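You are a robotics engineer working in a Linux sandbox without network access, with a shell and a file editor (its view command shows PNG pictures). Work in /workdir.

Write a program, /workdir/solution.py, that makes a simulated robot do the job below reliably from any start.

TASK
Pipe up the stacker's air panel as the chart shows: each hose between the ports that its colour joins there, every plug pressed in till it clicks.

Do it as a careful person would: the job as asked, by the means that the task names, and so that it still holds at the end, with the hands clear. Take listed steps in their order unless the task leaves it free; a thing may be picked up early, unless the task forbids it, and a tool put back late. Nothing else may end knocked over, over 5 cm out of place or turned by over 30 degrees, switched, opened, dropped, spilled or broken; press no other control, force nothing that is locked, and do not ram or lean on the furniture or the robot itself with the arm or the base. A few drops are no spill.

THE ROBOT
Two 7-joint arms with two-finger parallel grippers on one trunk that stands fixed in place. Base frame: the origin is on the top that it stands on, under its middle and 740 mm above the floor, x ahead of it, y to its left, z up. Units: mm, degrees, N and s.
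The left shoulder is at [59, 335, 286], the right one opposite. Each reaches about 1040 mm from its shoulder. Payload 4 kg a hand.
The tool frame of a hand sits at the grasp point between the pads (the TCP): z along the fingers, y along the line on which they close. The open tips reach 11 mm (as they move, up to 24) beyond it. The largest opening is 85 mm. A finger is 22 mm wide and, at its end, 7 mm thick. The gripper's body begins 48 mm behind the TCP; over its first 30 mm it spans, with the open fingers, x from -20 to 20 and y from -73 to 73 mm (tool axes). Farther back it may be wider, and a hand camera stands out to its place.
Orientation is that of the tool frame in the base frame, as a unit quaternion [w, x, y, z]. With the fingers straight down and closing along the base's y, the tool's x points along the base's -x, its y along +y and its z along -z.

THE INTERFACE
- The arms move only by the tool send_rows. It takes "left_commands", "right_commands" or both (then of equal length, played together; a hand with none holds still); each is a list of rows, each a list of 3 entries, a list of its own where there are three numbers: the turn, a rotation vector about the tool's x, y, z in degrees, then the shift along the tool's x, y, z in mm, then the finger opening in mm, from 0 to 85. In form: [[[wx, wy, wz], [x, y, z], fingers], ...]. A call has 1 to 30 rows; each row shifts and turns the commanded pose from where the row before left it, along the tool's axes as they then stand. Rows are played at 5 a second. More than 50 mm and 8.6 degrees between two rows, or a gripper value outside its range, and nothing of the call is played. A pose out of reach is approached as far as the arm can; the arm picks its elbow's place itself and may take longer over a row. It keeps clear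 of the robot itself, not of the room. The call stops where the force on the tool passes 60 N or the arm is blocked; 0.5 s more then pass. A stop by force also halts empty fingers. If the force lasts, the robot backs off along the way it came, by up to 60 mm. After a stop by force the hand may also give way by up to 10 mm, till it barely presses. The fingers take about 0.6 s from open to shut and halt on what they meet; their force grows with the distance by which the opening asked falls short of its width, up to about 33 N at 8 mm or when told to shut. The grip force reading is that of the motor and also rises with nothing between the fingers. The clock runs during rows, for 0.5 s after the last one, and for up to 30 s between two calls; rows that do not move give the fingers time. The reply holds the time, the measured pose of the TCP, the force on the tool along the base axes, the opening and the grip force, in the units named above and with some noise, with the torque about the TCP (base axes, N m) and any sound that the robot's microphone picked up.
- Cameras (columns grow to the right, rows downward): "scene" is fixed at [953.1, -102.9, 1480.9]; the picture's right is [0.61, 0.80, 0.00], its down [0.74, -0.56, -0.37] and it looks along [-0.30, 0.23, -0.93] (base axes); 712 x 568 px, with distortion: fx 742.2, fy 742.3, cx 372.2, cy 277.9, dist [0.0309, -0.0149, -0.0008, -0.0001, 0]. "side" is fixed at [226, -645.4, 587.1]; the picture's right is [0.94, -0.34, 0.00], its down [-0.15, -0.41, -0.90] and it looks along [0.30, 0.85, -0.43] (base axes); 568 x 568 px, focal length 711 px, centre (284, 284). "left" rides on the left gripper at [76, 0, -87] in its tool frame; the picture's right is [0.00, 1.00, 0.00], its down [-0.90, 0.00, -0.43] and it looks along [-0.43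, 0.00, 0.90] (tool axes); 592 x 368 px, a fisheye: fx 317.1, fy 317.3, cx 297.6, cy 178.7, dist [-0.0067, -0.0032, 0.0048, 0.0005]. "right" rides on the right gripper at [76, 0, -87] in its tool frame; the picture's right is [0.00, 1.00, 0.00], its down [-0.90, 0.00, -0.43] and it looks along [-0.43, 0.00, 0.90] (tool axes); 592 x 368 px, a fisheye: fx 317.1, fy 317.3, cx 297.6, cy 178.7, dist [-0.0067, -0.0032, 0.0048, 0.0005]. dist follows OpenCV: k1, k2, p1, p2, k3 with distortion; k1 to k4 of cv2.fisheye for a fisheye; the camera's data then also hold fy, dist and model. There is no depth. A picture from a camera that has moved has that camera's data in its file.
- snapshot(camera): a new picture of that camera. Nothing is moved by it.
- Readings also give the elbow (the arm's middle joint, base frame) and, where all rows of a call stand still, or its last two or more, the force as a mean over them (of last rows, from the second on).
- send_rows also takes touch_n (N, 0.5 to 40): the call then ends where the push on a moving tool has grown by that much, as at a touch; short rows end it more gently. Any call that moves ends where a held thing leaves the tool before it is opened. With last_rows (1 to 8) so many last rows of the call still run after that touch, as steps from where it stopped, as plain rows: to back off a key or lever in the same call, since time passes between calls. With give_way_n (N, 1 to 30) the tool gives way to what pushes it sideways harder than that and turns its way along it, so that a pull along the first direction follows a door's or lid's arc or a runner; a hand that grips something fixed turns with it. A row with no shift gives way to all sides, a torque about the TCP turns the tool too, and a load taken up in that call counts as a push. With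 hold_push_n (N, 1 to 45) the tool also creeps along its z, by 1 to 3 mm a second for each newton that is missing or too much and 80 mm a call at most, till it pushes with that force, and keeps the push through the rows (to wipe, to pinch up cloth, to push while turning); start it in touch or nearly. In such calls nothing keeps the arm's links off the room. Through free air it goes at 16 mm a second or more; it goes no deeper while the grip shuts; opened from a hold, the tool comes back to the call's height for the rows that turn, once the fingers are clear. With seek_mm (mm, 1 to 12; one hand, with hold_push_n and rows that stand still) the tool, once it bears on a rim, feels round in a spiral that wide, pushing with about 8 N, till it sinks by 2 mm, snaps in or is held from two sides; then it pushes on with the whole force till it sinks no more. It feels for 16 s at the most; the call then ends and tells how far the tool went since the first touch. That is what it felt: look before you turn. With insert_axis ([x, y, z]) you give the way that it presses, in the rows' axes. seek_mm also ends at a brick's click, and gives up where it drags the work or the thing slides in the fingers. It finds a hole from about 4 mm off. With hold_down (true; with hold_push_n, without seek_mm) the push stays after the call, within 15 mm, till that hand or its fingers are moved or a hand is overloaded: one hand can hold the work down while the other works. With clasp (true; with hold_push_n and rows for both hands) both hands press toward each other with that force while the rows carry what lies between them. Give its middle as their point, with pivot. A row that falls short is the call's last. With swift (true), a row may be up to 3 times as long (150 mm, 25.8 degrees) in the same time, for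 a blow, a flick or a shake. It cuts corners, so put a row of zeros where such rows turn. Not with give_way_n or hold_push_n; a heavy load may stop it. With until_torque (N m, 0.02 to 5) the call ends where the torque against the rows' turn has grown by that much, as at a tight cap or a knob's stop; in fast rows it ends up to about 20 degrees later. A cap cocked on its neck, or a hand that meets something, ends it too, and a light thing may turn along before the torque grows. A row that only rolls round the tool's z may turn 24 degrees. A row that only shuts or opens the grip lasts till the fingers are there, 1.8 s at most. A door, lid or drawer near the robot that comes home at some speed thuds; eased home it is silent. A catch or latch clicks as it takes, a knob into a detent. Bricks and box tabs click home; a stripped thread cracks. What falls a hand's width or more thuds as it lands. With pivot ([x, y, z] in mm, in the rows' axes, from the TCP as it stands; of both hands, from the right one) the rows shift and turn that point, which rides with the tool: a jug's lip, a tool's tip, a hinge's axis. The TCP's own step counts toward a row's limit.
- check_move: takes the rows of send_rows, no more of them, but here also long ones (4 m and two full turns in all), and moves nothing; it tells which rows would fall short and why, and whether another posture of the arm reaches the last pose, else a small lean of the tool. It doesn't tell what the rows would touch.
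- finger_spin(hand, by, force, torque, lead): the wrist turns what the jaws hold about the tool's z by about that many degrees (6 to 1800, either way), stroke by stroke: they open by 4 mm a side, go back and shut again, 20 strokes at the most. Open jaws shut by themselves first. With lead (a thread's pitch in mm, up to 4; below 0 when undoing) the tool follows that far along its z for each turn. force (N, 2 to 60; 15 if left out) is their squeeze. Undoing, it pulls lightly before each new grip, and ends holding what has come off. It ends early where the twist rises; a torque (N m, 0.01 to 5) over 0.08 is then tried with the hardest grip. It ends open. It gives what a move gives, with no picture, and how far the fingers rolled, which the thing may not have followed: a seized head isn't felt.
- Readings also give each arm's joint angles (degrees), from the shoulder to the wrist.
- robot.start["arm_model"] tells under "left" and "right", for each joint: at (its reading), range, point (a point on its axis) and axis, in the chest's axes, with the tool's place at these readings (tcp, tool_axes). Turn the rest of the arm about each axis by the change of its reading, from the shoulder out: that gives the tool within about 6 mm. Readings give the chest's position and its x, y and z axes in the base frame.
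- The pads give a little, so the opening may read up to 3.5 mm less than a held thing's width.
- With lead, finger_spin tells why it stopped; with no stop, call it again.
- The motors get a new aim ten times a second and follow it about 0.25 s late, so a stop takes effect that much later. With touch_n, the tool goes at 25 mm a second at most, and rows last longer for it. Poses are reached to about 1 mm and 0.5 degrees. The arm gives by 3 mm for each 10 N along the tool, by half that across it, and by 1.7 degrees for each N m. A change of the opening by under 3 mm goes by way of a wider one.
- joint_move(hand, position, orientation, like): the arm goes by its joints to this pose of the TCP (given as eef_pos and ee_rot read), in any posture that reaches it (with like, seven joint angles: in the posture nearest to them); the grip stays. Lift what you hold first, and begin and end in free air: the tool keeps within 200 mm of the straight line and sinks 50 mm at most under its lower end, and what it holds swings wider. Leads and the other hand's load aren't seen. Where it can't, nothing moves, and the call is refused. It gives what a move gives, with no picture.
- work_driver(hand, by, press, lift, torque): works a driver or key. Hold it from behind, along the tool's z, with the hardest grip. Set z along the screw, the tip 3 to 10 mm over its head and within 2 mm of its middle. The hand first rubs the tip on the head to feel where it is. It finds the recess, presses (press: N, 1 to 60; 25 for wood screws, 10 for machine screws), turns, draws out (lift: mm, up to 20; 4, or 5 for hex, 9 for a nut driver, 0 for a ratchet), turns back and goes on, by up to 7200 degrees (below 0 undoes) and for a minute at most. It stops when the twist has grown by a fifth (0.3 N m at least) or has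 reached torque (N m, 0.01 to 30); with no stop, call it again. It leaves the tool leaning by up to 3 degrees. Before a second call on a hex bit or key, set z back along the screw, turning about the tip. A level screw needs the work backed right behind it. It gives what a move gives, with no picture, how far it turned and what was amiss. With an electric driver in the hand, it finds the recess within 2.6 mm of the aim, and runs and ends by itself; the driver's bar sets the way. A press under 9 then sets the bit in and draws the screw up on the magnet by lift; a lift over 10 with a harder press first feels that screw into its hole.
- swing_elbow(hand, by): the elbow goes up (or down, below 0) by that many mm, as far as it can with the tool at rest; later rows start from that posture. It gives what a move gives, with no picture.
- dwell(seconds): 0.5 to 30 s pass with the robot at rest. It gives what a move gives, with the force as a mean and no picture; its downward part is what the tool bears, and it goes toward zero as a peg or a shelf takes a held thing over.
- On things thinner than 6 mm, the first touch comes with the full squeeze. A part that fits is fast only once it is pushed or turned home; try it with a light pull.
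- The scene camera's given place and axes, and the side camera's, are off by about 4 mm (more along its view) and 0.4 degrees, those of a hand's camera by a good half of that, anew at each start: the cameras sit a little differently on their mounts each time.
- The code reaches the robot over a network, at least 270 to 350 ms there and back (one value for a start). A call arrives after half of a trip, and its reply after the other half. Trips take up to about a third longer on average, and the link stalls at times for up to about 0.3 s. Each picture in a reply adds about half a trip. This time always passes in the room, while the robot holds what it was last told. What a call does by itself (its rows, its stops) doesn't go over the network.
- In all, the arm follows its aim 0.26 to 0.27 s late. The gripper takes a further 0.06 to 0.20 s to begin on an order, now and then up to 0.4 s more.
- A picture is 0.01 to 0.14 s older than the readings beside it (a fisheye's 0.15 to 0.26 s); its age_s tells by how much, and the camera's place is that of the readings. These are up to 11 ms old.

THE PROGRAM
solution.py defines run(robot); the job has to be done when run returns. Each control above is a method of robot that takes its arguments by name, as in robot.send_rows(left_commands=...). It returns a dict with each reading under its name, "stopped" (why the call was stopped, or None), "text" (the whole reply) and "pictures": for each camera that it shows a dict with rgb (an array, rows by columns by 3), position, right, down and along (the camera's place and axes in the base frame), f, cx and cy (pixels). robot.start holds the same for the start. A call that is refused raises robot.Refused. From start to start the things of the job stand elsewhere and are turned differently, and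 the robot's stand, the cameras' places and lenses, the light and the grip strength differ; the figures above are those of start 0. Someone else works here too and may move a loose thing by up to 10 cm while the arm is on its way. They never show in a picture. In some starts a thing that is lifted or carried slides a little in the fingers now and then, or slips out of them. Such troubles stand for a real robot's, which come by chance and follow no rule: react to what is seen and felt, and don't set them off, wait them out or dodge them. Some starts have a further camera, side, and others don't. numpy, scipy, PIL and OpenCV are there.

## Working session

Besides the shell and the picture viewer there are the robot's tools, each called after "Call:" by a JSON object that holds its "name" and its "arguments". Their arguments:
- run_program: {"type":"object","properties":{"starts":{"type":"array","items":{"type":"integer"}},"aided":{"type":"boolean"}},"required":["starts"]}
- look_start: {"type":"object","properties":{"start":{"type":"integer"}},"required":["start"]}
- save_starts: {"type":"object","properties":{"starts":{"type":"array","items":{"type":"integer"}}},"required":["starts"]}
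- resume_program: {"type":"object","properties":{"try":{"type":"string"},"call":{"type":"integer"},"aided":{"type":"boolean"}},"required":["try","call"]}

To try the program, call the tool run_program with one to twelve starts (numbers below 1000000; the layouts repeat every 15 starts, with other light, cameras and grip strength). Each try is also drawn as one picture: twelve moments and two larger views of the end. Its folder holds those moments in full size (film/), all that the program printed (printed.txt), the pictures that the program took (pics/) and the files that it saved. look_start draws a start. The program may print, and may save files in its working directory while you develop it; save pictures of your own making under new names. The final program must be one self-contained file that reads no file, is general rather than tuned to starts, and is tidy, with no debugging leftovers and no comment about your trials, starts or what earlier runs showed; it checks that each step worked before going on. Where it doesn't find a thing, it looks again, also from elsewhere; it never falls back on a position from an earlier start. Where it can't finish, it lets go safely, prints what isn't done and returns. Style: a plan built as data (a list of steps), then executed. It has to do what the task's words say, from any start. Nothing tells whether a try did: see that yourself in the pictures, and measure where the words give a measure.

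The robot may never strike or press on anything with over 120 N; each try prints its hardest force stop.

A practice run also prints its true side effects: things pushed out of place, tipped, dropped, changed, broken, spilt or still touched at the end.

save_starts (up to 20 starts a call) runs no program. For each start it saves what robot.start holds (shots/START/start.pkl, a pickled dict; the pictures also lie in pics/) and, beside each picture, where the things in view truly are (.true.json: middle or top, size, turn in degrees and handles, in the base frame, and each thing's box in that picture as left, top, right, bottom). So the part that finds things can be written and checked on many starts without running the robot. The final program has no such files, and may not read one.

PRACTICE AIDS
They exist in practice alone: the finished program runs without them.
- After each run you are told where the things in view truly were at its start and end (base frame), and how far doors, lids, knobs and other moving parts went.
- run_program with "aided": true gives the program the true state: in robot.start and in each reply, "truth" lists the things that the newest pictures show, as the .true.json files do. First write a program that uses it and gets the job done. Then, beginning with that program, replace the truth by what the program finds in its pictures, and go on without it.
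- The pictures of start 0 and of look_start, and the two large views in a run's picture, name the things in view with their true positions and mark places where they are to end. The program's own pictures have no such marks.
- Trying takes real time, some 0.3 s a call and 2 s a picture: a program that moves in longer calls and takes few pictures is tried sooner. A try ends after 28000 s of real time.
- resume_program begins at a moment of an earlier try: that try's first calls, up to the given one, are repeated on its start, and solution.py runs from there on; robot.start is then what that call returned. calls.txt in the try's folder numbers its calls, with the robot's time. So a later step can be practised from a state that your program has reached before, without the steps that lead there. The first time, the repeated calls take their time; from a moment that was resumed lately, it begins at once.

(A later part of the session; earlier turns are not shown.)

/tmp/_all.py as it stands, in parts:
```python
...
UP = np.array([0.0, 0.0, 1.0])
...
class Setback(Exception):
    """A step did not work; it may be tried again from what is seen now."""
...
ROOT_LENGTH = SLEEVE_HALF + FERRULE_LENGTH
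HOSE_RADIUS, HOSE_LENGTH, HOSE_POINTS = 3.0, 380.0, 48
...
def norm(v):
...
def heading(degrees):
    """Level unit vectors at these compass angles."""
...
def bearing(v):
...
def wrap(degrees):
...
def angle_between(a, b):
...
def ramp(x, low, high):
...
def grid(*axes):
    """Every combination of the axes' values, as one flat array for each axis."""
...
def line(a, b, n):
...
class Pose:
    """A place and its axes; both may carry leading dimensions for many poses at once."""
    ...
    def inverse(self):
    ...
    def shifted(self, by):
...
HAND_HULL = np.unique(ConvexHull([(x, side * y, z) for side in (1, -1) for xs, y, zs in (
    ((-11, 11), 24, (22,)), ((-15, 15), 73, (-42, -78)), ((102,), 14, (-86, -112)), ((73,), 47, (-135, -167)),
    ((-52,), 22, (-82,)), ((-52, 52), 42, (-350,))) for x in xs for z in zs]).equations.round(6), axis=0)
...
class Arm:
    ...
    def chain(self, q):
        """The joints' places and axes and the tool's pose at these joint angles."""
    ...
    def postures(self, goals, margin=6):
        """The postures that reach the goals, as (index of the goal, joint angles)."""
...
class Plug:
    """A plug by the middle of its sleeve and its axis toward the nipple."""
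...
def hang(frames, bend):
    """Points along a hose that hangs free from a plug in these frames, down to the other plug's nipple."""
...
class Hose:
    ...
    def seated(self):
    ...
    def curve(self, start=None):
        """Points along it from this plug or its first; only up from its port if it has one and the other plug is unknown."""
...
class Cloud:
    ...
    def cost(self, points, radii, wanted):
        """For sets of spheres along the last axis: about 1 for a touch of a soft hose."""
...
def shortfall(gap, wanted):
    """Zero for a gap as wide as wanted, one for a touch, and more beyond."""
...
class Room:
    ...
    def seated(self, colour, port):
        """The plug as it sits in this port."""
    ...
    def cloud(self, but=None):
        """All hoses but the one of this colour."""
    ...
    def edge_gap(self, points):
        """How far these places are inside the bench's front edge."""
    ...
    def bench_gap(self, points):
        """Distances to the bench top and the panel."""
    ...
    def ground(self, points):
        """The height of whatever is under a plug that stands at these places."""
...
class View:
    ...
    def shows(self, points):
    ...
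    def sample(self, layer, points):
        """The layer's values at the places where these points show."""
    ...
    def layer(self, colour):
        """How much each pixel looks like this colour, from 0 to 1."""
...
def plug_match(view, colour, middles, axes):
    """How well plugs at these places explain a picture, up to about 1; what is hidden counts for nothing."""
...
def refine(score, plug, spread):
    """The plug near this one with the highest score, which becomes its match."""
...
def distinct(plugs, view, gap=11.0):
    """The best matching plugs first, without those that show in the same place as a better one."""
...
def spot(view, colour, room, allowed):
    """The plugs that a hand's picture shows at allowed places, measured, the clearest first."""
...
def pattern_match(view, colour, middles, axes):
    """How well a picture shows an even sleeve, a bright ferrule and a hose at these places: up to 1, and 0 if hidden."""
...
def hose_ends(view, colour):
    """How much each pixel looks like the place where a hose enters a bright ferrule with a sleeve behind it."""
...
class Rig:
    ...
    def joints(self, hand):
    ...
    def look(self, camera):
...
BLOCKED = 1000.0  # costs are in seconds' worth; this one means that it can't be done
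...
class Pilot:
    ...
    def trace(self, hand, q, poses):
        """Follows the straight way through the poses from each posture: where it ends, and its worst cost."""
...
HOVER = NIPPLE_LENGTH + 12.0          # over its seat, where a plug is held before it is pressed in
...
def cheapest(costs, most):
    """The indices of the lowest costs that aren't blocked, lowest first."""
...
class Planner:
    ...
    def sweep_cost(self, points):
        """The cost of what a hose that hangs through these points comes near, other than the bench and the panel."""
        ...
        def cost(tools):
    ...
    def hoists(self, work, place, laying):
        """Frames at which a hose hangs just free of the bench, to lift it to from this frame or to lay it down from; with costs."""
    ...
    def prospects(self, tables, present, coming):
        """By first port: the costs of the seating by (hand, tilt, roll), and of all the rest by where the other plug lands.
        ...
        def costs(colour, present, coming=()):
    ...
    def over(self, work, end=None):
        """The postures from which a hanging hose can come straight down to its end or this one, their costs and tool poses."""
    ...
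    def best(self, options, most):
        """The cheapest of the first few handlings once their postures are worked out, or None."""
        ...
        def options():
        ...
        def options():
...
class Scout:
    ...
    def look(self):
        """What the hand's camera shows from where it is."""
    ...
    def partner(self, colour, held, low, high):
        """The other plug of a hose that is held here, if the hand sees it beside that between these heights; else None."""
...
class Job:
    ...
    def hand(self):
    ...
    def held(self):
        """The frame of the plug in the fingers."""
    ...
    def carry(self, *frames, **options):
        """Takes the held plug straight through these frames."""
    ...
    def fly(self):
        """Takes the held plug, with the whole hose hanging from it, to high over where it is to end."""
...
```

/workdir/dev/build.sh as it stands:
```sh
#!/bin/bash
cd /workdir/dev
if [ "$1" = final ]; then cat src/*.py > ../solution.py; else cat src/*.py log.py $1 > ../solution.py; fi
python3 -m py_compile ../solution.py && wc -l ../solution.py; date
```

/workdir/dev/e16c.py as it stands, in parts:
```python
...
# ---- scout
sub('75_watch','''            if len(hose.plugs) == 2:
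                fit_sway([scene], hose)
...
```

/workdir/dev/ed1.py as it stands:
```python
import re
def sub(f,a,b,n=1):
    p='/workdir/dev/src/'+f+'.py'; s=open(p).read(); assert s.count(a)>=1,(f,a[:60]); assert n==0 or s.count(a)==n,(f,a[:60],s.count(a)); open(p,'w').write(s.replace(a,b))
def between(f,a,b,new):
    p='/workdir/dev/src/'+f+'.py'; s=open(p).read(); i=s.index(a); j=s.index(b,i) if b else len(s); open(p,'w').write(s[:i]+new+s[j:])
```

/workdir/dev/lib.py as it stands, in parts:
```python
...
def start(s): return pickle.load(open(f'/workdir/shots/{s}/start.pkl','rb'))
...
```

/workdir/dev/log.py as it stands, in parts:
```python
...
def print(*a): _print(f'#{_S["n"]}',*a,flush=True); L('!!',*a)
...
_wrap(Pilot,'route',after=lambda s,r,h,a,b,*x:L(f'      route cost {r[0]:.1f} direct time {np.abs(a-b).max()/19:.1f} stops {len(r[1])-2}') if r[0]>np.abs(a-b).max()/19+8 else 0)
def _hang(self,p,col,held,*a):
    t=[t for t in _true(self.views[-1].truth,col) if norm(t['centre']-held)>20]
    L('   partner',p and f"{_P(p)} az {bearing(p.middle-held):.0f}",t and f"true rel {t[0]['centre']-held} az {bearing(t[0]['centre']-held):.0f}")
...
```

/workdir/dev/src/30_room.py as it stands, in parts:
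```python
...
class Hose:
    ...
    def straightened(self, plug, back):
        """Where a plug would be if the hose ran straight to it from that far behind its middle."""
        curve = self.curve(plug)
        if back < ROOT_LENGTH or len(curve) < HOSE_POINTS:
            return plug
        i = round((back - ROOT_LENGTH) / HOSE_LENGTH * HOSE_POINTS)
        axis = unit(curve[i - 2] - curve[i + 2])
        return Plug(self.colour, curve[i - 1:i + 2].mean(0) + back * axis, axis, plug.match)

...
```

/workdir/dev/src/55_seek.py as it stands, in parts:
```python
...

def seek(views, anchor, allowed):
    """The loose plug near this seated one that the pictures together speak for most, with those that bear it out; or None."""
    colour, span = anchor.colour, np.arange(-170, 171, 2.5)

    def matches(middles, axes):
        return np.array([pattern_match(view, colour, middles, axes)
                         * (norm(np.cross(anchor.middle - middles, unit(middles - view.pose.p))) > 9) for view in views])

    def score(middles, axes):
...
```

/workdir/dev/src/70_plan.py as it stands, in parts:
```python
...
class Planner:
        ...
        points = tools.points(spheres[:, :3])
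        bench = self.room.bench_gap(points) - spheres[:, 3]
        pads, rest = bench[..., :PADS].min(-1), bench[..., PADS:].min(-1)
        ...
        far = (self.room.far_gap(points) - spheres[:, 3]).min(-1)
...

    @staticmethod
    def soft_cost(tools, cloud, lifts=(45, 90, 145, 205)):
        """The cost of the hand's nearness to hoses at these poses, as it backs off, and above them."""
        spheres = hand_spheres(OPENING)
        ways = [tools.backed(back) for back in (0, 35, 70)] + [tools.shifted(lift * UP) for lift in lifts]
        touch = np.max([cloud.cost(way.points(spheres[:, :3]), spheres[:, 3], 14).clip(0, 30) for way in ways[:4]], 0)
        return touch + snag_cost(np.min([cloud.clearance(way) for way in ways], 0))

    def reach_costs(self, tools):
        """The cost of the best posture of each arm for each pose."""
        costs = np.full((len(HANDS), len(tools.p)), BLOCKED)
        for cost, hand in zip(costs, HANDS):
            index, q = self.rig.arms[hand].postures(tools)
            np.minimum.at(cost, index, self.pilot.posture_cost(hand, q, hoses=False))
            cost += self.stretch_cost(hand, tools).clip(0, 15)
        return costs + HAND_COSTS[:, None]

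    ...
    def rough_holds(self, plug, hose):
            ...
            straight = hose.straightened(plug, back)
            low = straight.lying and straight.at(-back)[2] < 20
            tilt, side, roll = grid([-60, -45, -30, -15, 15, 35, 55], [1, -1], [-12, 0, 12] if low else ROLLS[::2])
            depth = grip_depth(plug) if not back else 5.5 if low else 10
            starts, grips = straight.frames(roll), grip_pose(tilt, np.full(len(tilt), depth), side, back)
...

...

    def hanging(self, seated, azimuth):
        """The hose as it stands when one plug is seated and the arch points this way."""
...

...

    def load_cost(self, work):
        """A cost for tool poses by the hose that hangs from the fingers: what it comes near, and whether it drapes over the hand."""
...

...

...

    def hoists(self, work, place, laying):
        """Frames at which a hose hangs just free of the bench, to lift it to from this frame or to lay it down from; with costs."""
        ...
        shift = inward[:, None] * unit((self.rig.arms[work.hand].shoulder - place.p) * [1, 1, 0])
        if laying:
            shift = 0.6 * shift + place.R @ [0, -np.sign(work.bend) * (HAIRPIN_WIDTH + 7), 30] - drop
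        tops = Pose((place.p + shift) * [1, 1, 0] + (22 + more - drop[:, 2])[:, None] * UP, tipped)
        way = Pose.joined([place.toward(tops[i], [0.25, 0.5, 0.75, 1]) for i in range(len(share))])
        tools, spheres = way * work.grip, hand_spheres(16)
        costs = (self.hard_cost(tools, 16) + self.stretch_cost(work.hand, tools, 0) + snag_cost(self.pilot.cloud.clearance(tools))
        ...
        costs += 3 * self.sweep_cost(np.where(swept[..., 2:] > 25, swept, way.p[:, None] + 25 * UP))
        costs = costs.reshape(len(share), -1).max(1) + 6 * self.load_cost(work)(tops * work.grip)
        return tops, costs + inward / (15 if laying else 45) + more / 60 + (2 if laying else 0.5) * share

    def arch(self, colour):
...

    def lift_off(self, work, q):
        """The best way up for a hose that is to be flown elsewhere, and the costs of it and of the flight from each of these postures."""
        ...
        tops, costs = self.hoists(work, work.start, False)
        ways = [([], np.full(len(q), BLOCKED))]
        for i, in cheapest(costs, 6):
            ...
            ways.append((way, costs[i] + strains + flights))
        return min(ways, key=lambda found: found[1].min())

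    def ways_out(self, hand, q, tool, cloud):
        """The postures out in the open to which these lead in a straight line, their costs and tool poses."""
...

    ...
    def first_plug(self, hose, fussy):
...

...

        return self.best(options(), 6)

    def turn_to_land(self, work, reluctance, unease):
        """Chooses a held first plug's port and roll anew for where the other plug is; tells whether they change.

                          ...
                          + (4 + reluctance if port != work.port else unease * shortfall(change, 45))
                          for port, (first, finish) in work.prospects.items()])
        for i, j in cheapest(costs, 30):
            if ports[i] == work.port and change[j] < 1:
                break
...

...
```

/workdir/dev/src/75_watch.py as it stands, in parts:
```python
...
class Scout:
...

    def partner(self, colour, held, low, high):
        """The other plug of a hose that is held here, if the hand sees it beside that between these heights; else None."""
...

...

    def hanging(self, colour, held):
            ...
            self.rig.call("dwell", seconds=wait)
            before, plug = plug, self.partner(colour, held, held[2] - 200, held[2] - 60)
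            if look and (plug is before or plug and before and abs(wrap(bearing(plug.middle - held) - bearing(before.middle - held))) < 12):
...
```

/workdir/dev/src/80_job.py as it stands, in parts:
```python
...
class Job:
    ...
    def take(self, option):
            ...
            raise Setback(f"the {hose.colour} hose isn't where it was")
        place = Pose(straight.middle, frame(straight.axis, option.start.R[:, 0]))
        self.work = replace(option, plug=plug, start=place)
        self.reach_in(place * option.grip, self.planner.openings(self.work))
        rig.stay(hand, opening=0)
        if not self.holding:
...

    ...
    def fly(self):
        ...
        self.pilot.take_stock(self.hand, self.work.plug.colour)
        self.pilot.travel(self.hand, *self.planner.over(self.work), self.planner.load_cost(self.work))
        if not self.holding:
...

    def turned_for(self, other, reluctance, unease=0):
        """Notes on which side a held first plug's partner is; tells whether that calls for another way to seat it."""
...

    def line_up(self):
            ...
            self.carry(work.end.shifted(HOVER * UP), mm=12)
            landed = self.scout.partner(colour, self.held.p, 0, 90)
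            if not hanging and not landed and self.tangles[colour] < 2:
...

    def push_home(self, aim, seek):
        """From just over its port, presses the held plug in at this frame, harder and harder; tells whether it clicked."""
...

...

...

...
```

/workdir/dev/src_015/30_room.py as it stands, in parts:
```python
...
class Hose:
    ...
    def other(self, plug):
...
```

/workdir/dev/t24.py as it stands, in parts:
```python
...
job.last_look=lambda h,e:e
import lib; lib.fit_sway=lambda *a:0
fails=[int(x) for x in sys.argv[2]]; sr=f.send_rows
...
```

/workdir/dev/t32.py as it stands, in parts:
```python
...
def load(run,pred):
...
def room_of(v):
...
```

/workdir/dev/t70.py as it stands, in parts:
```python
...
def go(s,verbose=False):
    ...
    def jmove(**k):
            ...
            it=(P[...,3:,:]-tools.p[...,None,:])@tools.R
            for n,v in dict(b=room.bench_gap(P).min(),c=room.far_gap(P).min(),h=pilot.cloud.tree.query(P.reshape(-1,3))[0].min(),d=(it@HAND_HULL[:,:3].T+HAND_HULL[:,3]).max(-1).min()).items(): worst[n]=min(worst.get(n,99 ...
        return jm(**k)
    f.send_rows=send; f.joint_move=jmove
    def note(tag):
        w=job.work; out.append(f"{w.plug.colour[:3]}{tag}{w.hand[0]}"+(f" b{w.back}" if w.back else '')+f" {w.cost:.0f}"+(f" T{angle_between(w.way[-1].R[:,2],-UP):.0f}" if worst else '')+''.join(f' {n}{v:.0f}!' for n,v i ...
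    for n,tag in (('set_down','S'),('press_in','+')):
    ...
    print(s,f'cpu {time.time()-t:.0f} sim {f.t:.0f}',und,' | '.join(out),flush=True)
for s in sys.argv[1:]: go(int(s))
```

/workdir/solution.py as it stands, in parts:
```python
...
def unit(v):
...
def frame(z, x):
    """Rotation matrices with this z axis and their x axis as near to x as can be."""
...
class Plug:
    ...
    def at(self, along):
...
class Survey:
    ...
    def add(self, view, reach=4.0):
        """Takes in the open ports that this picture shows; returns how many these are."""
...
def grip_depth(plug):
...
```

```bash
cd /workdir/dev; export OMP_NUM_THREADS=1 OPENBLAS_NUM_THREADS=1; cat > e16d.py <<'EOF'
from ed1 import *
between('70_plan','    def load_cost','    def hoists','''    @staticmethod
    def drape_cost(work, tools):
        """The cost of tool poses in which the hose that hangs from the fingers would fall over the hand."""
        frames = tools * work.grip.inverse()
        in_tool = (hang(frames, work.bend)[..., 3:, :] - tools.p[..., None, :]) @ tools.R
        draped = ramp((in_tool @ HAND_HULL[:, :3].T + HAND_HULL[:, 3]).max(-1).min(-1), 10, -25)
        return 2 * draped + ramp(frames.R[..., 2, 0], -0.1, -0.7) + ramp(frames.R[..., 2, 2], 0.3, 0.9)

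    def load_cost(self, work, tools):
        """The cost of tool poses by what becomes of the hose that hangs from the fingers."""
        points = hang(tools * work.grip.inverse(), work.bend)
        dragged = shortfall(self.room.bench_gap(points).min(-1).clip(-25), 25)
        overboard = ramp(self.room.edge_gap(points).mean(-1), 60, -30)
        return self.sweep_cost(points) + self.drape_cost(work, tools) + dragged + 0.6 * overboard + 0.15 * ramp(tools.p[..., 2], 250, 600)

''')
sub('70_plan','self.load_cost(work)(tops * work.grip)','self.load_cost(work, tops * work.grip)',2)
sub('80_job','self.planner.load_cost(self.work))','functools.partial(self.planner.load_cost, self.work))')
between('70_plan','        ways = [([], np.full(len(q), BLOCKED))]','        return min(ways','''        ways, arm = [([], np.full(len(q), BLOCKED))], self.rig.arms[work.hand]
        for i, in cheapest(costs, 6 if len(arrivals) else 0):
            way = [work.start.shifted(20 * UP), tops[i]]
            end, strains = self.pilot.trace(work.hand, q, [pose * work.grip for pose in [work.start, *way]])
            flights = np.abs(end[:, None] - arrivals).max(-1) / 40 + arrival_costs
            nearest = np.argsort(flights)[:, :4]
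            passed = arm.chain(line(end[:, None], arrivals[nearest], 9)[1:-1])[2]
            flights = np.take_along_axis(flights, nearest, 1) + 6 * self.drape_cost(work, passed).max(0)
            ways.append((way, costs[i] + strains + flights.min(-1)))
''')
EOF
python e16d.py; sed -i 's/c=room.far_gap(P).min(),/c=room.chart_gap(P).min(),r=room.far_gap(P).min(),/; s/dict(b=5,c=25,/dict(b=5,c=25,r=0,/' t70.py
(timeout 570 python t70.py 7 2 > o1.txt 2>&1 &  timeout 570 python t70.py 10 12 > o2.txt 2>&1; wait); cat o1.txt o2.txt | tail -30
```

```text
7 cpu 240 sim 563 [] blaSl 22 T59 | bla+l 18 T90 | redSl 16 T59 | red+l 19 T27 d-62! | red+l 6 | bla+l 12 | yel+r 11 T90 b1! | yel+l 3 | gre+r 22 T59 | gre+l 18 | blu+l 9 T27 | blu+l 4
2 cpu 133 sim 418 [] gre+l 10 T59 | gre+l 3 | yelSl 24 T90 | yel+l 15 T59 | yel+l 16 | blu+l 8 T27 | blu+l 4 | bla+l 19 T27 | bla+l 4 | red+l 17 T27 | red+l 6
10 cpu 204 sim 533 [] blaSl 22 T27 b-7! | bla+l 16 T27 | redSl 31 T59 | red+l 15 T27 | red+l 13 | bla+l 13 | yel+r 11 T90 | yel+l 3 | gre+l 19 T90 | gre+l 16 | blu+l 12 T0 | blu+l 5
12 cpu 199 sim 560 [] blaSl 21 T59 | bla+l 12 T90 | redSl 27 T59 | red+l 14 T27 | red+l 13 | bla+l 13 | yel+r 11 T90 | yel+l 3 | gre+l 19 T27 | gre+l 14 | blu+l 11 T0 | blu+l 7
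```

```bash
cd /workdir/dev; export OMP_NUM_THREADS=1 OPENBLAS_NUM_THREADS=1; cat > tr4.py <<'EOF'
from t32 import *
def cands(view,colour,held,low,high):
    az,r,z=grid(np.arange(0,360,2),np.arange(55,126,5),np.arange(low,high,4))
    M=held*[1,1,0]+r[:,None]*heading(az)+z[:,None]*UP; M=M[view.shows(M)]
    if not len(M): return []
    def score(m,a): return plug_match(view,colour,m,a)+pattern_match(view,colour,m,a)
    M=M[np.argsort(-view.sample(hose_ends(view,colour),M+22*UP)-view.sample(view.layer(colour),M))[:3000]]
    S=score(M,np.tile(-UP,(len(M),1)))
    G=distinct([Plug(colour,M[i],-UP,S[i]) for i in np.argsort(-S)[:300]],view)[:5]
    return sorted((refine(score,g,[3,3,3,8,8]) for g in G),key=lambda p:-p.match)
for run in sys.argv[1:]:
    out=[]
    for v in load(run,lambda d:d['who'].startswith('look<partner') and d['state']['col']=='black' and d['state']['grip']):
        room=room_of(v); col='black'; held=(v.tool*Pose(*v.state['grip']).inverse()).p
        t=[np.array(t['centre'],float) for t in v.truth if t['name']==col+' hose plug' and norm(t['centre']-held)>20]
        low,high=(held[2]-200,held[2]-60) if held[2]>160 else (0,90)
        allowed=lambda P:(np.abs(norm((P-held)[...,:2])-90)<60)&(P[...,2]>low)&(P[...,2]<high)
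        old=spot(v,col,room,allowed)[:1]; new=cands(v,col,held,*((held[2]-135,held[2]-95) if held[2]>160 else (22,75)))
        d=lambda p: f"{p.match:.2f}"+(f"/{wrap(bearing(p.middle-held)-bearing(t[0]-held)):.0f}" if t else '')
        out.append(f"{v.n}{'H' if held[2]>160 else 'L'}{'' if t and v.shows(t[0]) else 'x'} {d(old[0]) if old else '-'} > {' '.join(d(p) for p in new[:2])}")
    print(run[-2:],' | '.join(out[:7]),flush=True)
EOF
(python tr4.py 015_start6{0,1,2,3,4,5} > o1.txt 2>&1 & python tr4.py 015_start{67,68,70,71,72,74} > o2.txt 2>&1; wait); cat o1.txt o2.txt
```

```text
60 39H 0.94/-1 > 1.92/2 0.31/-179 | 41H 0.94/-1 > 1.92/0 0.39/-178 | 44H 0.96/-1 > 1.90/-4 0.35/-178 | 46H 0.96/-1 > 1.93/-5 0.32/-176 | 49H 0.96/-0 > 1.89/-5 0.23/-171 | 51H 0.95/-1 > 1.94/-4 0.27/-173 | 54L 0.72/-0 > 1.81/-1 0.82/89
61 43H 0.93/-1 > 1.96/-0 0.26/-123 | 45H 0.92/-1 > 1.97/0 0.13/-111 | 47L 0.96/1 > 1.94/-3 1.25/-173
62 259H 0.61/-0 > 1.72/6 1.26/-2 | 261H 0.65/-0 > 1.70/6 0.29/164 | 264H 0.24/-0 > 0.75/2 0.48/56 | 266H 0.25/146 > 0.75/1 0.48/57 | 268L 0.23/-0 > 1.97/4 0.68/114 | 291H 0.47/4 > 1.73/3 0.24/78 | 293H 0.52/11 > 1.64/-1 0.25/78
63 212H 0.93/1 > 1.92/3 0.47/153 | 214H 0.93/1 > 1.92/3 0.49/151 | 216L 0.39/0 > 1.68/4 0.59/79
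64 58H 0.65/4 > 1.72/1 0.65/7 | 60H 0.64/2 > 1.74/1 0.25/74 | 63H 0.40/4 > 1.53/5 1.53/-5 | 65H 0.46/5 > 1.54/4 0.37/5 | 67L 0.44/1 > 1.57/1 1.10/15 | 89H 0.16/-106 > 1.82/1 0.32/-78 | 91H 0.87/-1 > 1.78/-4 0.33/-78
65 45H 0.29/-2 > 1.78/-8 1.78/-2 | 47H 0.30/-2 > 1.75/-3 0.37/-8 | 49L 0.63/-1 > 1.75/-9 0.68/-171
67 37H 0.91/-2 > 1.88/2 0.25/-120 | 39H 0.95/-1 > 1.26/6 0.21/-159 | 42H 0.91/-1 > 1.88/1 0.21/-131 | 44H 0.91/-1 > 1.89/1 0.19/-151 | 47H 0.87/-1 > 1.90/0 0.25/-130 | 49H 0.90/-1 > 1.88/2 0.28/-130 | 52L 0.98/-0 > 1.93/-3 0.58/-70
68 38H 0.92/-2 > 1.74/-11 1.69/3 | 40H 0.93/-2 > 1.68/-10 1.33/7 | 43H 0.95/-2 > 1.90/1 1.71/-10 | 45H 0.96/-2 > 1.93/0 0.46/-124 | 47L 0.96/-1 > 1.86/-5 1.17/-177
70 41Hx 0.42/5 > 0.54/-1 0.51/-15 | 43Hx 0.43/5 > 0.50/0 0.44/-4 | 45L 0.93/-2 > 1.85/-12 1.39/147
71 40H 0.64/-2 > 1.71/-2 0.28/-172 | 42H 0.69/-2 > 1.25/2 0.29/-173 | 44L 0.84/-2 > 1.95/-4 0.75/94 | 112H 0.25/-4 > 1.36/-15 0.37/-169 | 114H 0.21/-3 > 1.43/-13 0.37/-172 | 116L 0.62/-2 > 1.81/-6 0.41/-82
72 37H 0.95/1 > 1.90/-1 1.77/-7 | 39H 0.96/0 > 1.90/-4 0.51/-10 | 41L 0.93/0 > 1.88/-4 1.21/-179
74 230H 0.91/2 > 1.95/7 0.33/-134 | 232H 0.95/2 > 1.96/6 0.41/-163 | 235H 0.95/1 > 1.92/10 0.72/-10 | 237H 0.97/1 > 1.91/8 0.69/-11 | 239L 0.42/1 > 1.65/3 0.63/77
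```

```bash
cd /workdir/dev; export OMP_NUM_THREADS=1 OPENBLAS_NUM_THREADS=1; cat > e16e.py <<'EOF'
from ed1 import *
between('75_watch','    def partner(self','    def hanging','''    def partner(self, colour, held, level):
        """The other plug of a hose that is held here, if the hand sees it beside that at about this height; else None."""
        def allowed(points):
            return (np.abs(norm((points - held)[..., :2]) - 95) < 65) & (np.abs(points[..., 2] - level) < 65)

        view = self.look()
        return (next((plug for plug in spot(view, colour, self.room, allowed) if plug.match > 0.45), None)
                or spot_upright(view, colour, held * [1, 1, 0] + level * UP))

''')
sub('75_watch','held, held[2] - 200, held[2] - 60)','held, held[2] - 115)')
sub('80_job','self.held.p, 0, 90)','self.held.p, 45)')
sub('55_seek','''def seek(views''','''def spot_upright(view, colour, middle):
    """A plug that hangs or stands about an arch's span from this place, or None."""
    def score(middles, axes):
        return plug_match(view, colour, middles, axes) + pattern_match(view, colour, middles, axes)

    azimuth, span, height = grid(np.arange(0, 360, 2), np.arange(55, 126, 5), np.arange(-24, 25, 4))
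    middles = middle + span[:, None] * heading(azimuth) + height[:, None] * UP
    middles = middles[np.argsort(-view.sample(hose_ends(view, colour), middles + ROOT_LENGTH * UP)
                                 - view.sample(view.layer(colour), middles))[:3000]]
    scores = score(middles, np.tile(-UP, (len(middles), 1)))
    guesses = distinct([Plug(colour, middles[i], -UP, scores[i]) for i in np.argsort(-scores)[:300]], view)[:5]
    plug = max((refine(score, guess, [3, 3, 3, 8, 8]) for guess in guesses), key=lambda plug: plug.match)
    return plug if plug.match > 1.15 else None


def seek(views''')
sub('70_plan','''        return tops, costs + inward / (15 if laying else 45) + more / 60 + (2 if laying else 0.5) * share
''','''        if laying:
            return tops, costs + inward / 15 + more / 60 + 2 * share
        tangled = self.pilot.cloud.cost(self.room.hoses[work.plug.colour].curve(), HOSE_RADIUS, 6) > 0.5
        return tops, costs + inward / 45 + (10 * share + 3 * (more == 0) if tangled else 0.5 * share + more / 60)
''')
sub('70_plan','return 2 * draped +','return 3 * draped +')
sub('70_plan','''        return self.best(options(), 6)

    def turn_to_land''','''        return self.best(options(), 9)

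    def turn_to_land''')
EOF
python e16e.py; sed -i 's/p,col,held,\*a):/p,col,held,*a):/' log.py
(timeout 570 python t70.py 7 8 > o1.txt 2>&1 &  timeout 570 python t70.py 14 11 > o2.txt 2>&1; wait); cat o1.txt o2.txt | tail -30
```

```text
7 cpu 243 sim 569 [] blaSl 22 T59 | bla+l 20 T90 | redSl 15 T59 | red+l 19 T27 d-57! | red+l 6 | bla+l 12 | yel+r 11 T90 | yel+l 3 | gre+r 22 T59 | gre+l 18 | blu+l 9 T27 | blu+l 4
green: no free way for the left arm
8 cpu 200 sim 580 [] blaSl 23 T59 | bla+l 16 T90 | redSl b45 56 T90 | red+l 15 T27 | red+l 13 | bla+l 13 | yel+l 15 T90 | yel+l 2 | greSl 29 T90 | gre+l 21 T90 | gre+l 15 | blu+l 11 T59 | blu+l 5
14 cpu 140 sim 407 [] gre+l 11 T27 | gre+l 2 | yel+l 23 T59 | yel+l 16 | blu+l 13 T27 | blu+l 2 | blaSl 8 T59 | bla+l 9 T27 | bla+l 3 | red+l 16 T0 | red+l 7
11 cpu 162 sim 536 [] blaSl b18 32 T59 | bla+l 9 T27 | redSl 28 T59 | red+l 13 T27 | red+l 9 | bla+l 13 | yel+l 11 T90 | yel+l 2 | gre+l 24 T90 | gre+l 16 | blu+l 8 T90 | blu+l 3
```

```bash
cd /workdir/dev; export OMP_NUM_THREADS=1 OPENBLAS_NUM_THREADS=1; sed -e 's/^        return jm(\*\*k)/            print("     ",job.work.plug.colour,job.work.port,rig.joints(h).round(),np.round(k["like"]),"T",angle_between(fr.R[::3,:,2],-UP).round(),"x",fr.R[::3,2,0].round(1),pl.drape_cost(job.work,tools).max().round(1)) if job.work.plug.colour in sys.argv[2:] else 0\n        return jm(**k)/' -e 's/^for s in sys.argv\[1:\]: go(int(s))/import traceback; _r=Job.recover\ndef rec(s): print("".join(traceback.format_exc().splitlines(True)[-14::2])); _r(s)\nJob.recover=rec; go(int(sys.argv[1]))/' t70.py > t71.py; (timeout 570 python t71.py 7 red > o1.txt 2>&1 &  timeout 570 python t71.py 8 green > o2.txt 2>&1; wait); cat o1.txt o2.txt | cut -c1-220
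```

```text
      red None [  34.   62.   41.   63. -125.  -43. -109.] [  52.   42.   27.   67. -134.  -69. -104.] T [58. 60. 62. 65. 68. 70. 73.] x [0.9 0.9 0.9 0.9 0.9 0.9 1. ] 0.0
      red None [  52.   42.   27.   67. -134.  -69. -104.] [  70.   29.   14.   78. -143.  -86. -109.] T [74. 77. 80. 83. 85. 87. 89.] x [1. 1. 1. 1. 1. 1. 1.] 0.0
      red DOWN [  13.   42.  -44.   75. -133.  -79. -106.] [  11.   40.  -39.   65. -133.  -92. -106.] T [27. 26. 25. 24. 23. 22. 21.] x [0.5 0.4 0.4 0.4 0.4 0.4 0.4] 0.0
      red DOWN [  11.   40.  -39.   65. -133.  -92. -106.] [   2.   45.  -19.   59. -129. -104. -123.] T [21. 18. 15. 12.  9.  5.  1.] x [0.4 0.3 0.3 0.2 0.1 0.1 0. ] 0.0
      red DOWN [   2.   45.  -19.   59. -129. -104. -123.] [   5.   39.   -6.   40. -116.  -58. -119.] T [ 0.  9. 18. 26. 35. 42. 50.] x [-0.   0.   0.   0.  -0.  -0.1 -0.1] 0.1
      red DOWN [   5.   39.   -6.   40. -116.  -58. -119.] [   8.   34.    8.   22. -103.  -12. -116.] T [52. 59. 66. 71. 77. 81. 84.] x [-0.2 -0.3 -0.4 -0.5 -0.6 -0.7 -0.8] 1.0
      red DOWN [   8.   34.    8.   22. -103.  -12. -116.] [-27.  35. -15.  31. -65.  69. -31.] T [85. 79. 75. 75. 78. 81. 85.] x [-0.8 -1.  -1.  -0.8 -0.6 -0.4 -0.1] 4.0
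      red DOWN [-27.  35. -15.  31. -65.  69. -31.] [-35.  62. -17.  35. -20. 113. -55.] T [85. 73. 60. 47. 33. 19.  5.] x [0.  0.1 0.1 0.1 0.1 0.1 0. ] 0.0
7 cpu 239 sim 569 [] blaSl 22 T59 | bla+l 20 T90 | redSl 15 T59 | red+l 19 T27 d-57! | red+l 6 | bla+l 12 | yel+r 11 T90 | yel+l 3 | gre+r 22 T59 | gre+l 18 | blu+l 9 T27 | blu+l 4
      green OUT [  44.    8.  -26.  118. -114.  -68.   61.] [  44.    7.    7.   98. -128.  -38.   53.] T [90. 87. 84. 82. 80. 79. 78.] x [1.  1.  1.  0.9 0.9 0.8 0.7] 0.0
      green OUT [  44.    7.    7.   98. -128.  -38.   53.] [ 51.  19.  66.  97. -94.  28. -26.] T [78. 78. 78. 76. 74. 70. 65.] x [ 0.7  0.5  0.4  0.2  0.1  0.  -0.1] 0.0
      green OUT [ 51.  19.  66.  97. -94.  28. -26.] [  58.   30.  125.   95.  -60.   94. -106.] T [63. 56. 47. 37. 26. 15.  4.] x [-0.1 -0.1 -0.2 -0.2 -0.2 -0.1 -0. ] 0.1
green: no free way for the left arm
    self.line_up()
  File "/tmp/_all.py", line 2554, in line_up
    ~~~~~~~~^^
    self.pilot.travel(self.hand, *self.planner.over(self.work), functools.partial(self.planner.load_cost, self.work))
  File "/tmp/_all.py", line 1530, in travel
             ~~~~~~~~~~~~^^^^^^^^^^^^^^^^^^^^^^^^^^^^^
    raise Unreachable(f"no free way for the {hand} arm")

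      green None [  58.   30.  125.   95.  -60.   94. -106.] [ 35.  21.  67.  57. -20. 111. -92.] T [ 0.  8. 15. 21. 26. 30. 34.] x [-0.   0.1  0.3  0.4  0.4  0.5  0.6] 0.0
      green None [ 35.  21.  67.  57. -20. 111. -92.] [ 30.  13.   8.  89.  21.  71. -73.] T [36. 38. 42. 45. 49. 53. 57.] x [0.6 0.6 0.7 0.7 0.8 0.8 0.8] 0.0
      green A [  73.   17.   16.  106.   50.   79. -122.] [ 24.  56.  18.  28.  17. 113.  68.] T [90. 86. 75. 61. 44. 25.  6.] x [ 1.   0.9  0.7  0.5  0.2  0.  -0. ] 0.0
      green A [ 24.  56.  18.  28.  17. 113.  68.] [ 26.  53.  18.  36.  18. 107.  70.] T [0. 0. 0. 0. 0. 0. 0.] x [ 0. -0. -0. -0. -0. -0. -0.] 0.0
8 cpu 221 sim 586 [] blaSl 23 T59 | bla+l 16 T90 | redSl b45 56 T90 | red+l 15 T27 | red+l 13 | bla+l 13 | yel+l 15 T90 | yel+l 2 | greSl 29 T90 | gre+l 20 T90 | gre+l 15 | blu+l 11 T59 | blu+l 5
```

```bash
cd /workdir/dev; export OMP_NUM_THREADS=1 OPENBLAS_NUM_THREADS=1; cat > e16f.py <<'EOF'
from ed1 import *
between('70_plan','    def lift_off','    def ways_out','''    def flight_costs(self, work, q, arrivals, costs):
        """An estimate for flying a hanging hose from each of these postures to the best of those that have these costs."""
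        costs = np.abs(q[:, None] - arrivals).max(-1) / 40 + costs
        nearest = np.argsort(costs)[:, :4]
        if not nearest.size:
            return np.full(len(q), BLOCKED)
        passed = self.rig.arms[work.hand].chain(line(q[:, None], arrivals[nearest], 9)[1:-1])[2]
        return (np.take_along_axis(costs, nearest, 1) + 6 * self.drape_cost(work, passed).max(0)).min(-1)

    def lift_off(self, work, q):
        """The best way up for a hose that is to be flown elsewhere, and the costs of it and of the flight from each of these postures."""
        arrivals, (tops, costs) = self.over(work)[:2], self.hoists(work, work.start, False)
        ways = [([], np.full(len(q), BLOCKED))]
        for i, in cheapest(costs, 6):
            way = [work.start.shifted(20 * UP), tops[i]]
            end, strains = self.pilot.trace(work.hand, q, [pose * work.grip for pose in [work.start, *way]])
            ways.append((way, costs[i] + strains + self.flight_costs(work, end, *arrivals)))
        return min(ways, key=lambda found: found[1].min())

''')
between('70_plan','''        for i, j in cheapest(costs, 30):
            if ports[i]''','''    @staticmethod
    def upright''','''        def option(i, j):
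            seat = self.room.seated(work.plug.colour, ports[i]).frames(rolls[j])
            flight = self.flight_costs(work, self.rig.joints(work.hand)[None], *self.over(work, seat)[:2])[0]
            return costs[i, j] + flight / 2, ports[i], seat

        stay = ports.index(work.port), change.argmin()
        better = [(i, j) for i, j in cheapest(costs, 60) if costs[i, j] < costs[stay]]
        options = [option(*stay)] + [option(i, j) for i, j in better[:3] + better[3::5]]
        best = min(options, key=lambda found: found[0])
        if best is not options[0]:
            _, work.port, work.end = best
        return best is not options[0]

''')
sub('70_plan','''work.prospects.items()])
        def option''','''work.prospects.items()])

        def option''')
between('80_job','    def turned_for','    def push_home','''    def turn_for(self, other, above, reluctance, unease=0):
        """Flies a held first plug from this frame to a better way of seating it, if its partner's place calls for one; tells so."""
        work = self.work
        if other is not None:
            work.bend = wrap(bearing(other.middle - self.held.p) - bearing(self.held.R[:, 0]))
        port, end = work.port, work.end
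        if not self.planner.turn_to_land(work, reluctance, unease):
            return False
        self.carry(above, mm=12)
        try:
            self.fly()
        except Unreachable:
            work.port, work.end = port, end
            self.fly()
        return True

    def line_up(self):
        """Brings a first plug to just over its port, turned so that the other plug comes down on free ground."""
        work, colour = self.work, self.work.plug.colour
        self.fly()
        for _ in range(3):
            hanging = self.scout.hanging(colour, self.held.p)
            if not self.turn_for(hanging, self.held, 0.4):
                break
        for attempt in range(3):
            above = self.held
            self.carry(work.end.shifted(HOVER * UP), mm=12)
            landed = self.scout.partner(colour, self.held.p, 45)
            if not hanging and not landed and self.tangles[colour] < 2:
                self.tangles[colour] += 1
                self.carry(above, mm=12)
                raise Setback(f"the other end of the {colour} hose doesn't hang free")
            perched = landed and (landed.middle[2] > 39 or angle_between(landed.axis, -UP) > 28)
            if not landed or not self.turn_for(landed, above, 6 if attempt < 2 else BLOCKED, 14 * perched):
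                break

''')
EOF
python e16f.py; 
(timeout 570 python t70.py 7 5 > o1.txt 2>&1 &  timeout 570 python t70.py 8 4 > o2.txt 2>&1; wait); cat o1.txt o2.txt | tail -30
```

```text
7 cpu 204 sim 551 [] blaSl 22 T59 | bla+l 20 T90 | redSl 20 T59 | red+l 20 T59 | red+l 16 | bla+l 13 | yel+r 11 T90 | yel+l 2 | gre+r 22 T59 | gre+l 19 | blu+l 9 T27 | blu+l 4
5 cpu 245 sim 538 [] blaSl 23 T59 | bla+l 18 T27 | redSl b45 34 T59 | red+l 12 T59 | red+l 9 | bla+l 11 | yel+r 11 T90 | yel+l 2 | gre+l 28 T90 | gre+l 14 | blu+l 10 T90 | blu+l 5
      !! short [ 87.66  29.22  77.98 102.02 175.33 -45.86 -45.39]
      !! short [ 88.2   28.61  78.71 100.81 175.89 -47.46 -45.35]
      !! short [ 88.69  28.02  79.4   99.55 176.43 -49.07 -45.3 ]
8 cpu 207 sim 538 [] blaSl 23 T59 | bla+l 16 T90 | redSl b45 56 T90 | red+l 15 T27 | red+l 13 | bla+l 13 | yel+l 15 T90 | yel+l 2 | gre+l 29 T90 | gre+l 8 | blu+l 10 T59 | blu+l 5
4 cpu 282 sim 586 [] blaSl 41 T59 | bla+l 26 T90 | redSl b45 38 T59 | red+l 22 T59 | red+l 17 | bla+l 15 | yel+r 11 T90 r-2! | yel+l 2 | gre+l 22 T90 | gre+l 16 | blu+l 10 T27 | blu+l 7
```

```bash
cd /workdir/dev; export OMP_NUM_THREADS=1 OPENBLAS_NUM_THREADS=1; cat > e16g.py <<'EOF'
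from ed1 import *
sub('70_plan','''            low = straight.lying and straight.at(-back)[2] < 20
''','''            height = straight.at(-back)[2] - self.room.ground(straight.at(-back))
            low = straight.lying and height < 14
''')
sub('70_plan','depth = grip_depth(plug) if not back else 5.5 if low else 10','depth = np.clip(height - 1, 2, 10) if back else grip_depth(plug)')
sub('30_room','''        axis = unit(curve[i - 2] - curve[i + 2])
''','''        axis = unit((curve[i - 2] - curve[i + 2]) * [1, 1, curve[i - 2:i + 3, 2].max() > 16])
''')
sub('80_job','''        place = Pose(straight.middle, frame(straight.axis, option.start.R[:, 0]))
''','''        place = Pose(straight.middle, frame(straight.axis, option.start.R[:, 0]))
        if option.back and option.start.points([0, 0, -option.back])[2] < 20:
            place = place.shifted(((option.start * option.grip).p - (place * option.grip).p) * UP)
''')
EOF
python e16g.py; timeout 400 python t24.py 0 0110 black1 red2 black2 2>&1 | tail -25; ./build.sh; python -c "
import ast;ast.parse(open('/workdir/solution.py').read())"; python -m pyflakes ../solution.py 2>&1 | head
```

```text
  File "/workdir/dev/t24.py", line 32, in <module>
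    print(execute(job,[Step(c,job.fit,(c[:-1],int(c[-1])),6) for c in sys.argv[3:]]),f.t)
          ~~~~~~~^^^^^^^^^^^^^^^^^^^^^^^^^^^^^^^^^^^^^^^^^^^^^^^^^^^^^^^^^^^^^^^^^^^
  File "/tmp/_all.py", line 2785, in execute
    step.action(*step.arguments)
    ~~~~~~~~~~~^^^^^^^^^^^^^^^^^
  File "/tmp/_all.py", line 2722, in fit
    self.seat_second(hose) if plugs == 2 else self.stand_aside(hose)
    ~~~~~~~~~~~~~~~~^^^^^^
  File "/tmp/_all.py", line 2692, in seat_second
    trace_hose([self.scout.look(), self.scout.scene()], hose)
    ~~~~~~~~~~^^^^^^^^^^^^^^^^^^^^^^^^^^^^^^^^^^^^^^^^^^^^^^^
  File "/tmp/_all.py", line 1291, in trace_hose
    (near, forth, gains), (far, back, more) = (feel_along(views, plug, way[1:STRIDES // 2 + 1], 0.8, not hose.seated)
    ^^^^^^^^^^^^^^^^^^^^^^^^^^^^^^^^^^^^^^^
  File "/tmp/_all.py", line 1291, in <genexpr>
    (near, forth, gains), (far, back, more) = (feel_along(views, plug, way[1:STRIDES // 2 + 1], 0.8, not hose.seated)
                                               ~~~~~~~~~~^^^^^^^^^^^^^^^^^^^^^^^^^^^^^^^^^^^^^^^^^^^^^^^^^^^^^^^^^^^^
  File "/tmp/_all.py", line 1277, in feel_along
    totals = (scores[old] + hose_signs(views, plug.colour, ends - 0.3 * stride * new, new)
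                            ~~~~~~~~~~^^^^^^^^^^^^^^^^^^^^^^^^^^^^^^^^^^^^^^^^^^^^^^^^^^^^
  File "/tmp/_all.py", line 1261, in hose_signs
    across = np.cross(courses, unit(points - view.pose.p))
                                             ^^^^^^^^^
AttributeError: 'NoneType' object has no attribute 'pose'
2907 ../solution.py
python3.13: No module named pyflakes
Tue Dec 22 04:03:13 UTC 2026
```

```bash
cd /workdir/dev; export OMP_NUM_THREADS=1 OPENBLAS_NUM_THREADS=1; sed -i 's/lib.fit_sway=/lib.trace_hose=/' t24.py; timeout 500 python t24.py 0 0110 black1 red2 black2 2>&1 | tail -25; cat > names.py <<'EOF'
import ast,builtins,symtable,sys
s=open('/workdir/solution.py').read(); t=symtable.symtable(s,'s','exec'); top={x.get_name() for x in t.get_symbols() if x.is_assigned() or x.is_imported() or x.is_namespace()}
used=set()
def go(t):
    for x in t.get_symbols():
        if x.is_referenced() and (x.is_global() or t.get_type()=='module'):
            used.add(x.get_name())
            if x.get_name() not in top and not hasattr(builtins,x.get_name()): print('undefined',x.get_name(),t.get_name())
    for c in t.get_children(): go(c)
go(t); print('unused',top-used)
tree=ast.parse(s); attrs={n.attr for n in ast.walk(tree) if isinstance(n,ast.Attribute)}
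print('unused methods',[f.name for c in tree.body if isinstance(c,ast.ClassDef) for f in c.body if isinstance(f,ast.FunctionDef) and f.name not in attrs and not f.name.startswith('__')])
EOF
python names.py
```

```text
   set_down left [-242.  117.   87.] 0s
black1: the other end of the black hose doesn't hang free
   set_down left [-427.  162.   75.] 0s
   lay_down left [-427.  162.   75.] 17s
   line_up left [ 90.  15. 102.] 5s
   press_in left [ 90.  55. 138.] 0s
   stand_aside left [ 90.  55. 138.] 0s
   set_down left [-303. -110.   75.] 0s
   line_up left [ 77. 145. 109.] 2s
   grip_higher left [ 77. 145.  92.] 0s
   press_in left [ 17. 128. 133.] 1s
   set_down left [ 61.  82. 105.] 0s
   press_in left [ -1.  26. 138.] 0s
   press_in left [-32. 112. 148.] 0s
[] 393.05241200659407
   press_again left [ -1. -27. 138.] 1s
   press_again left [109. 201. 148.] 4s
[] True
unused {'traceback'}
unused methods []
```

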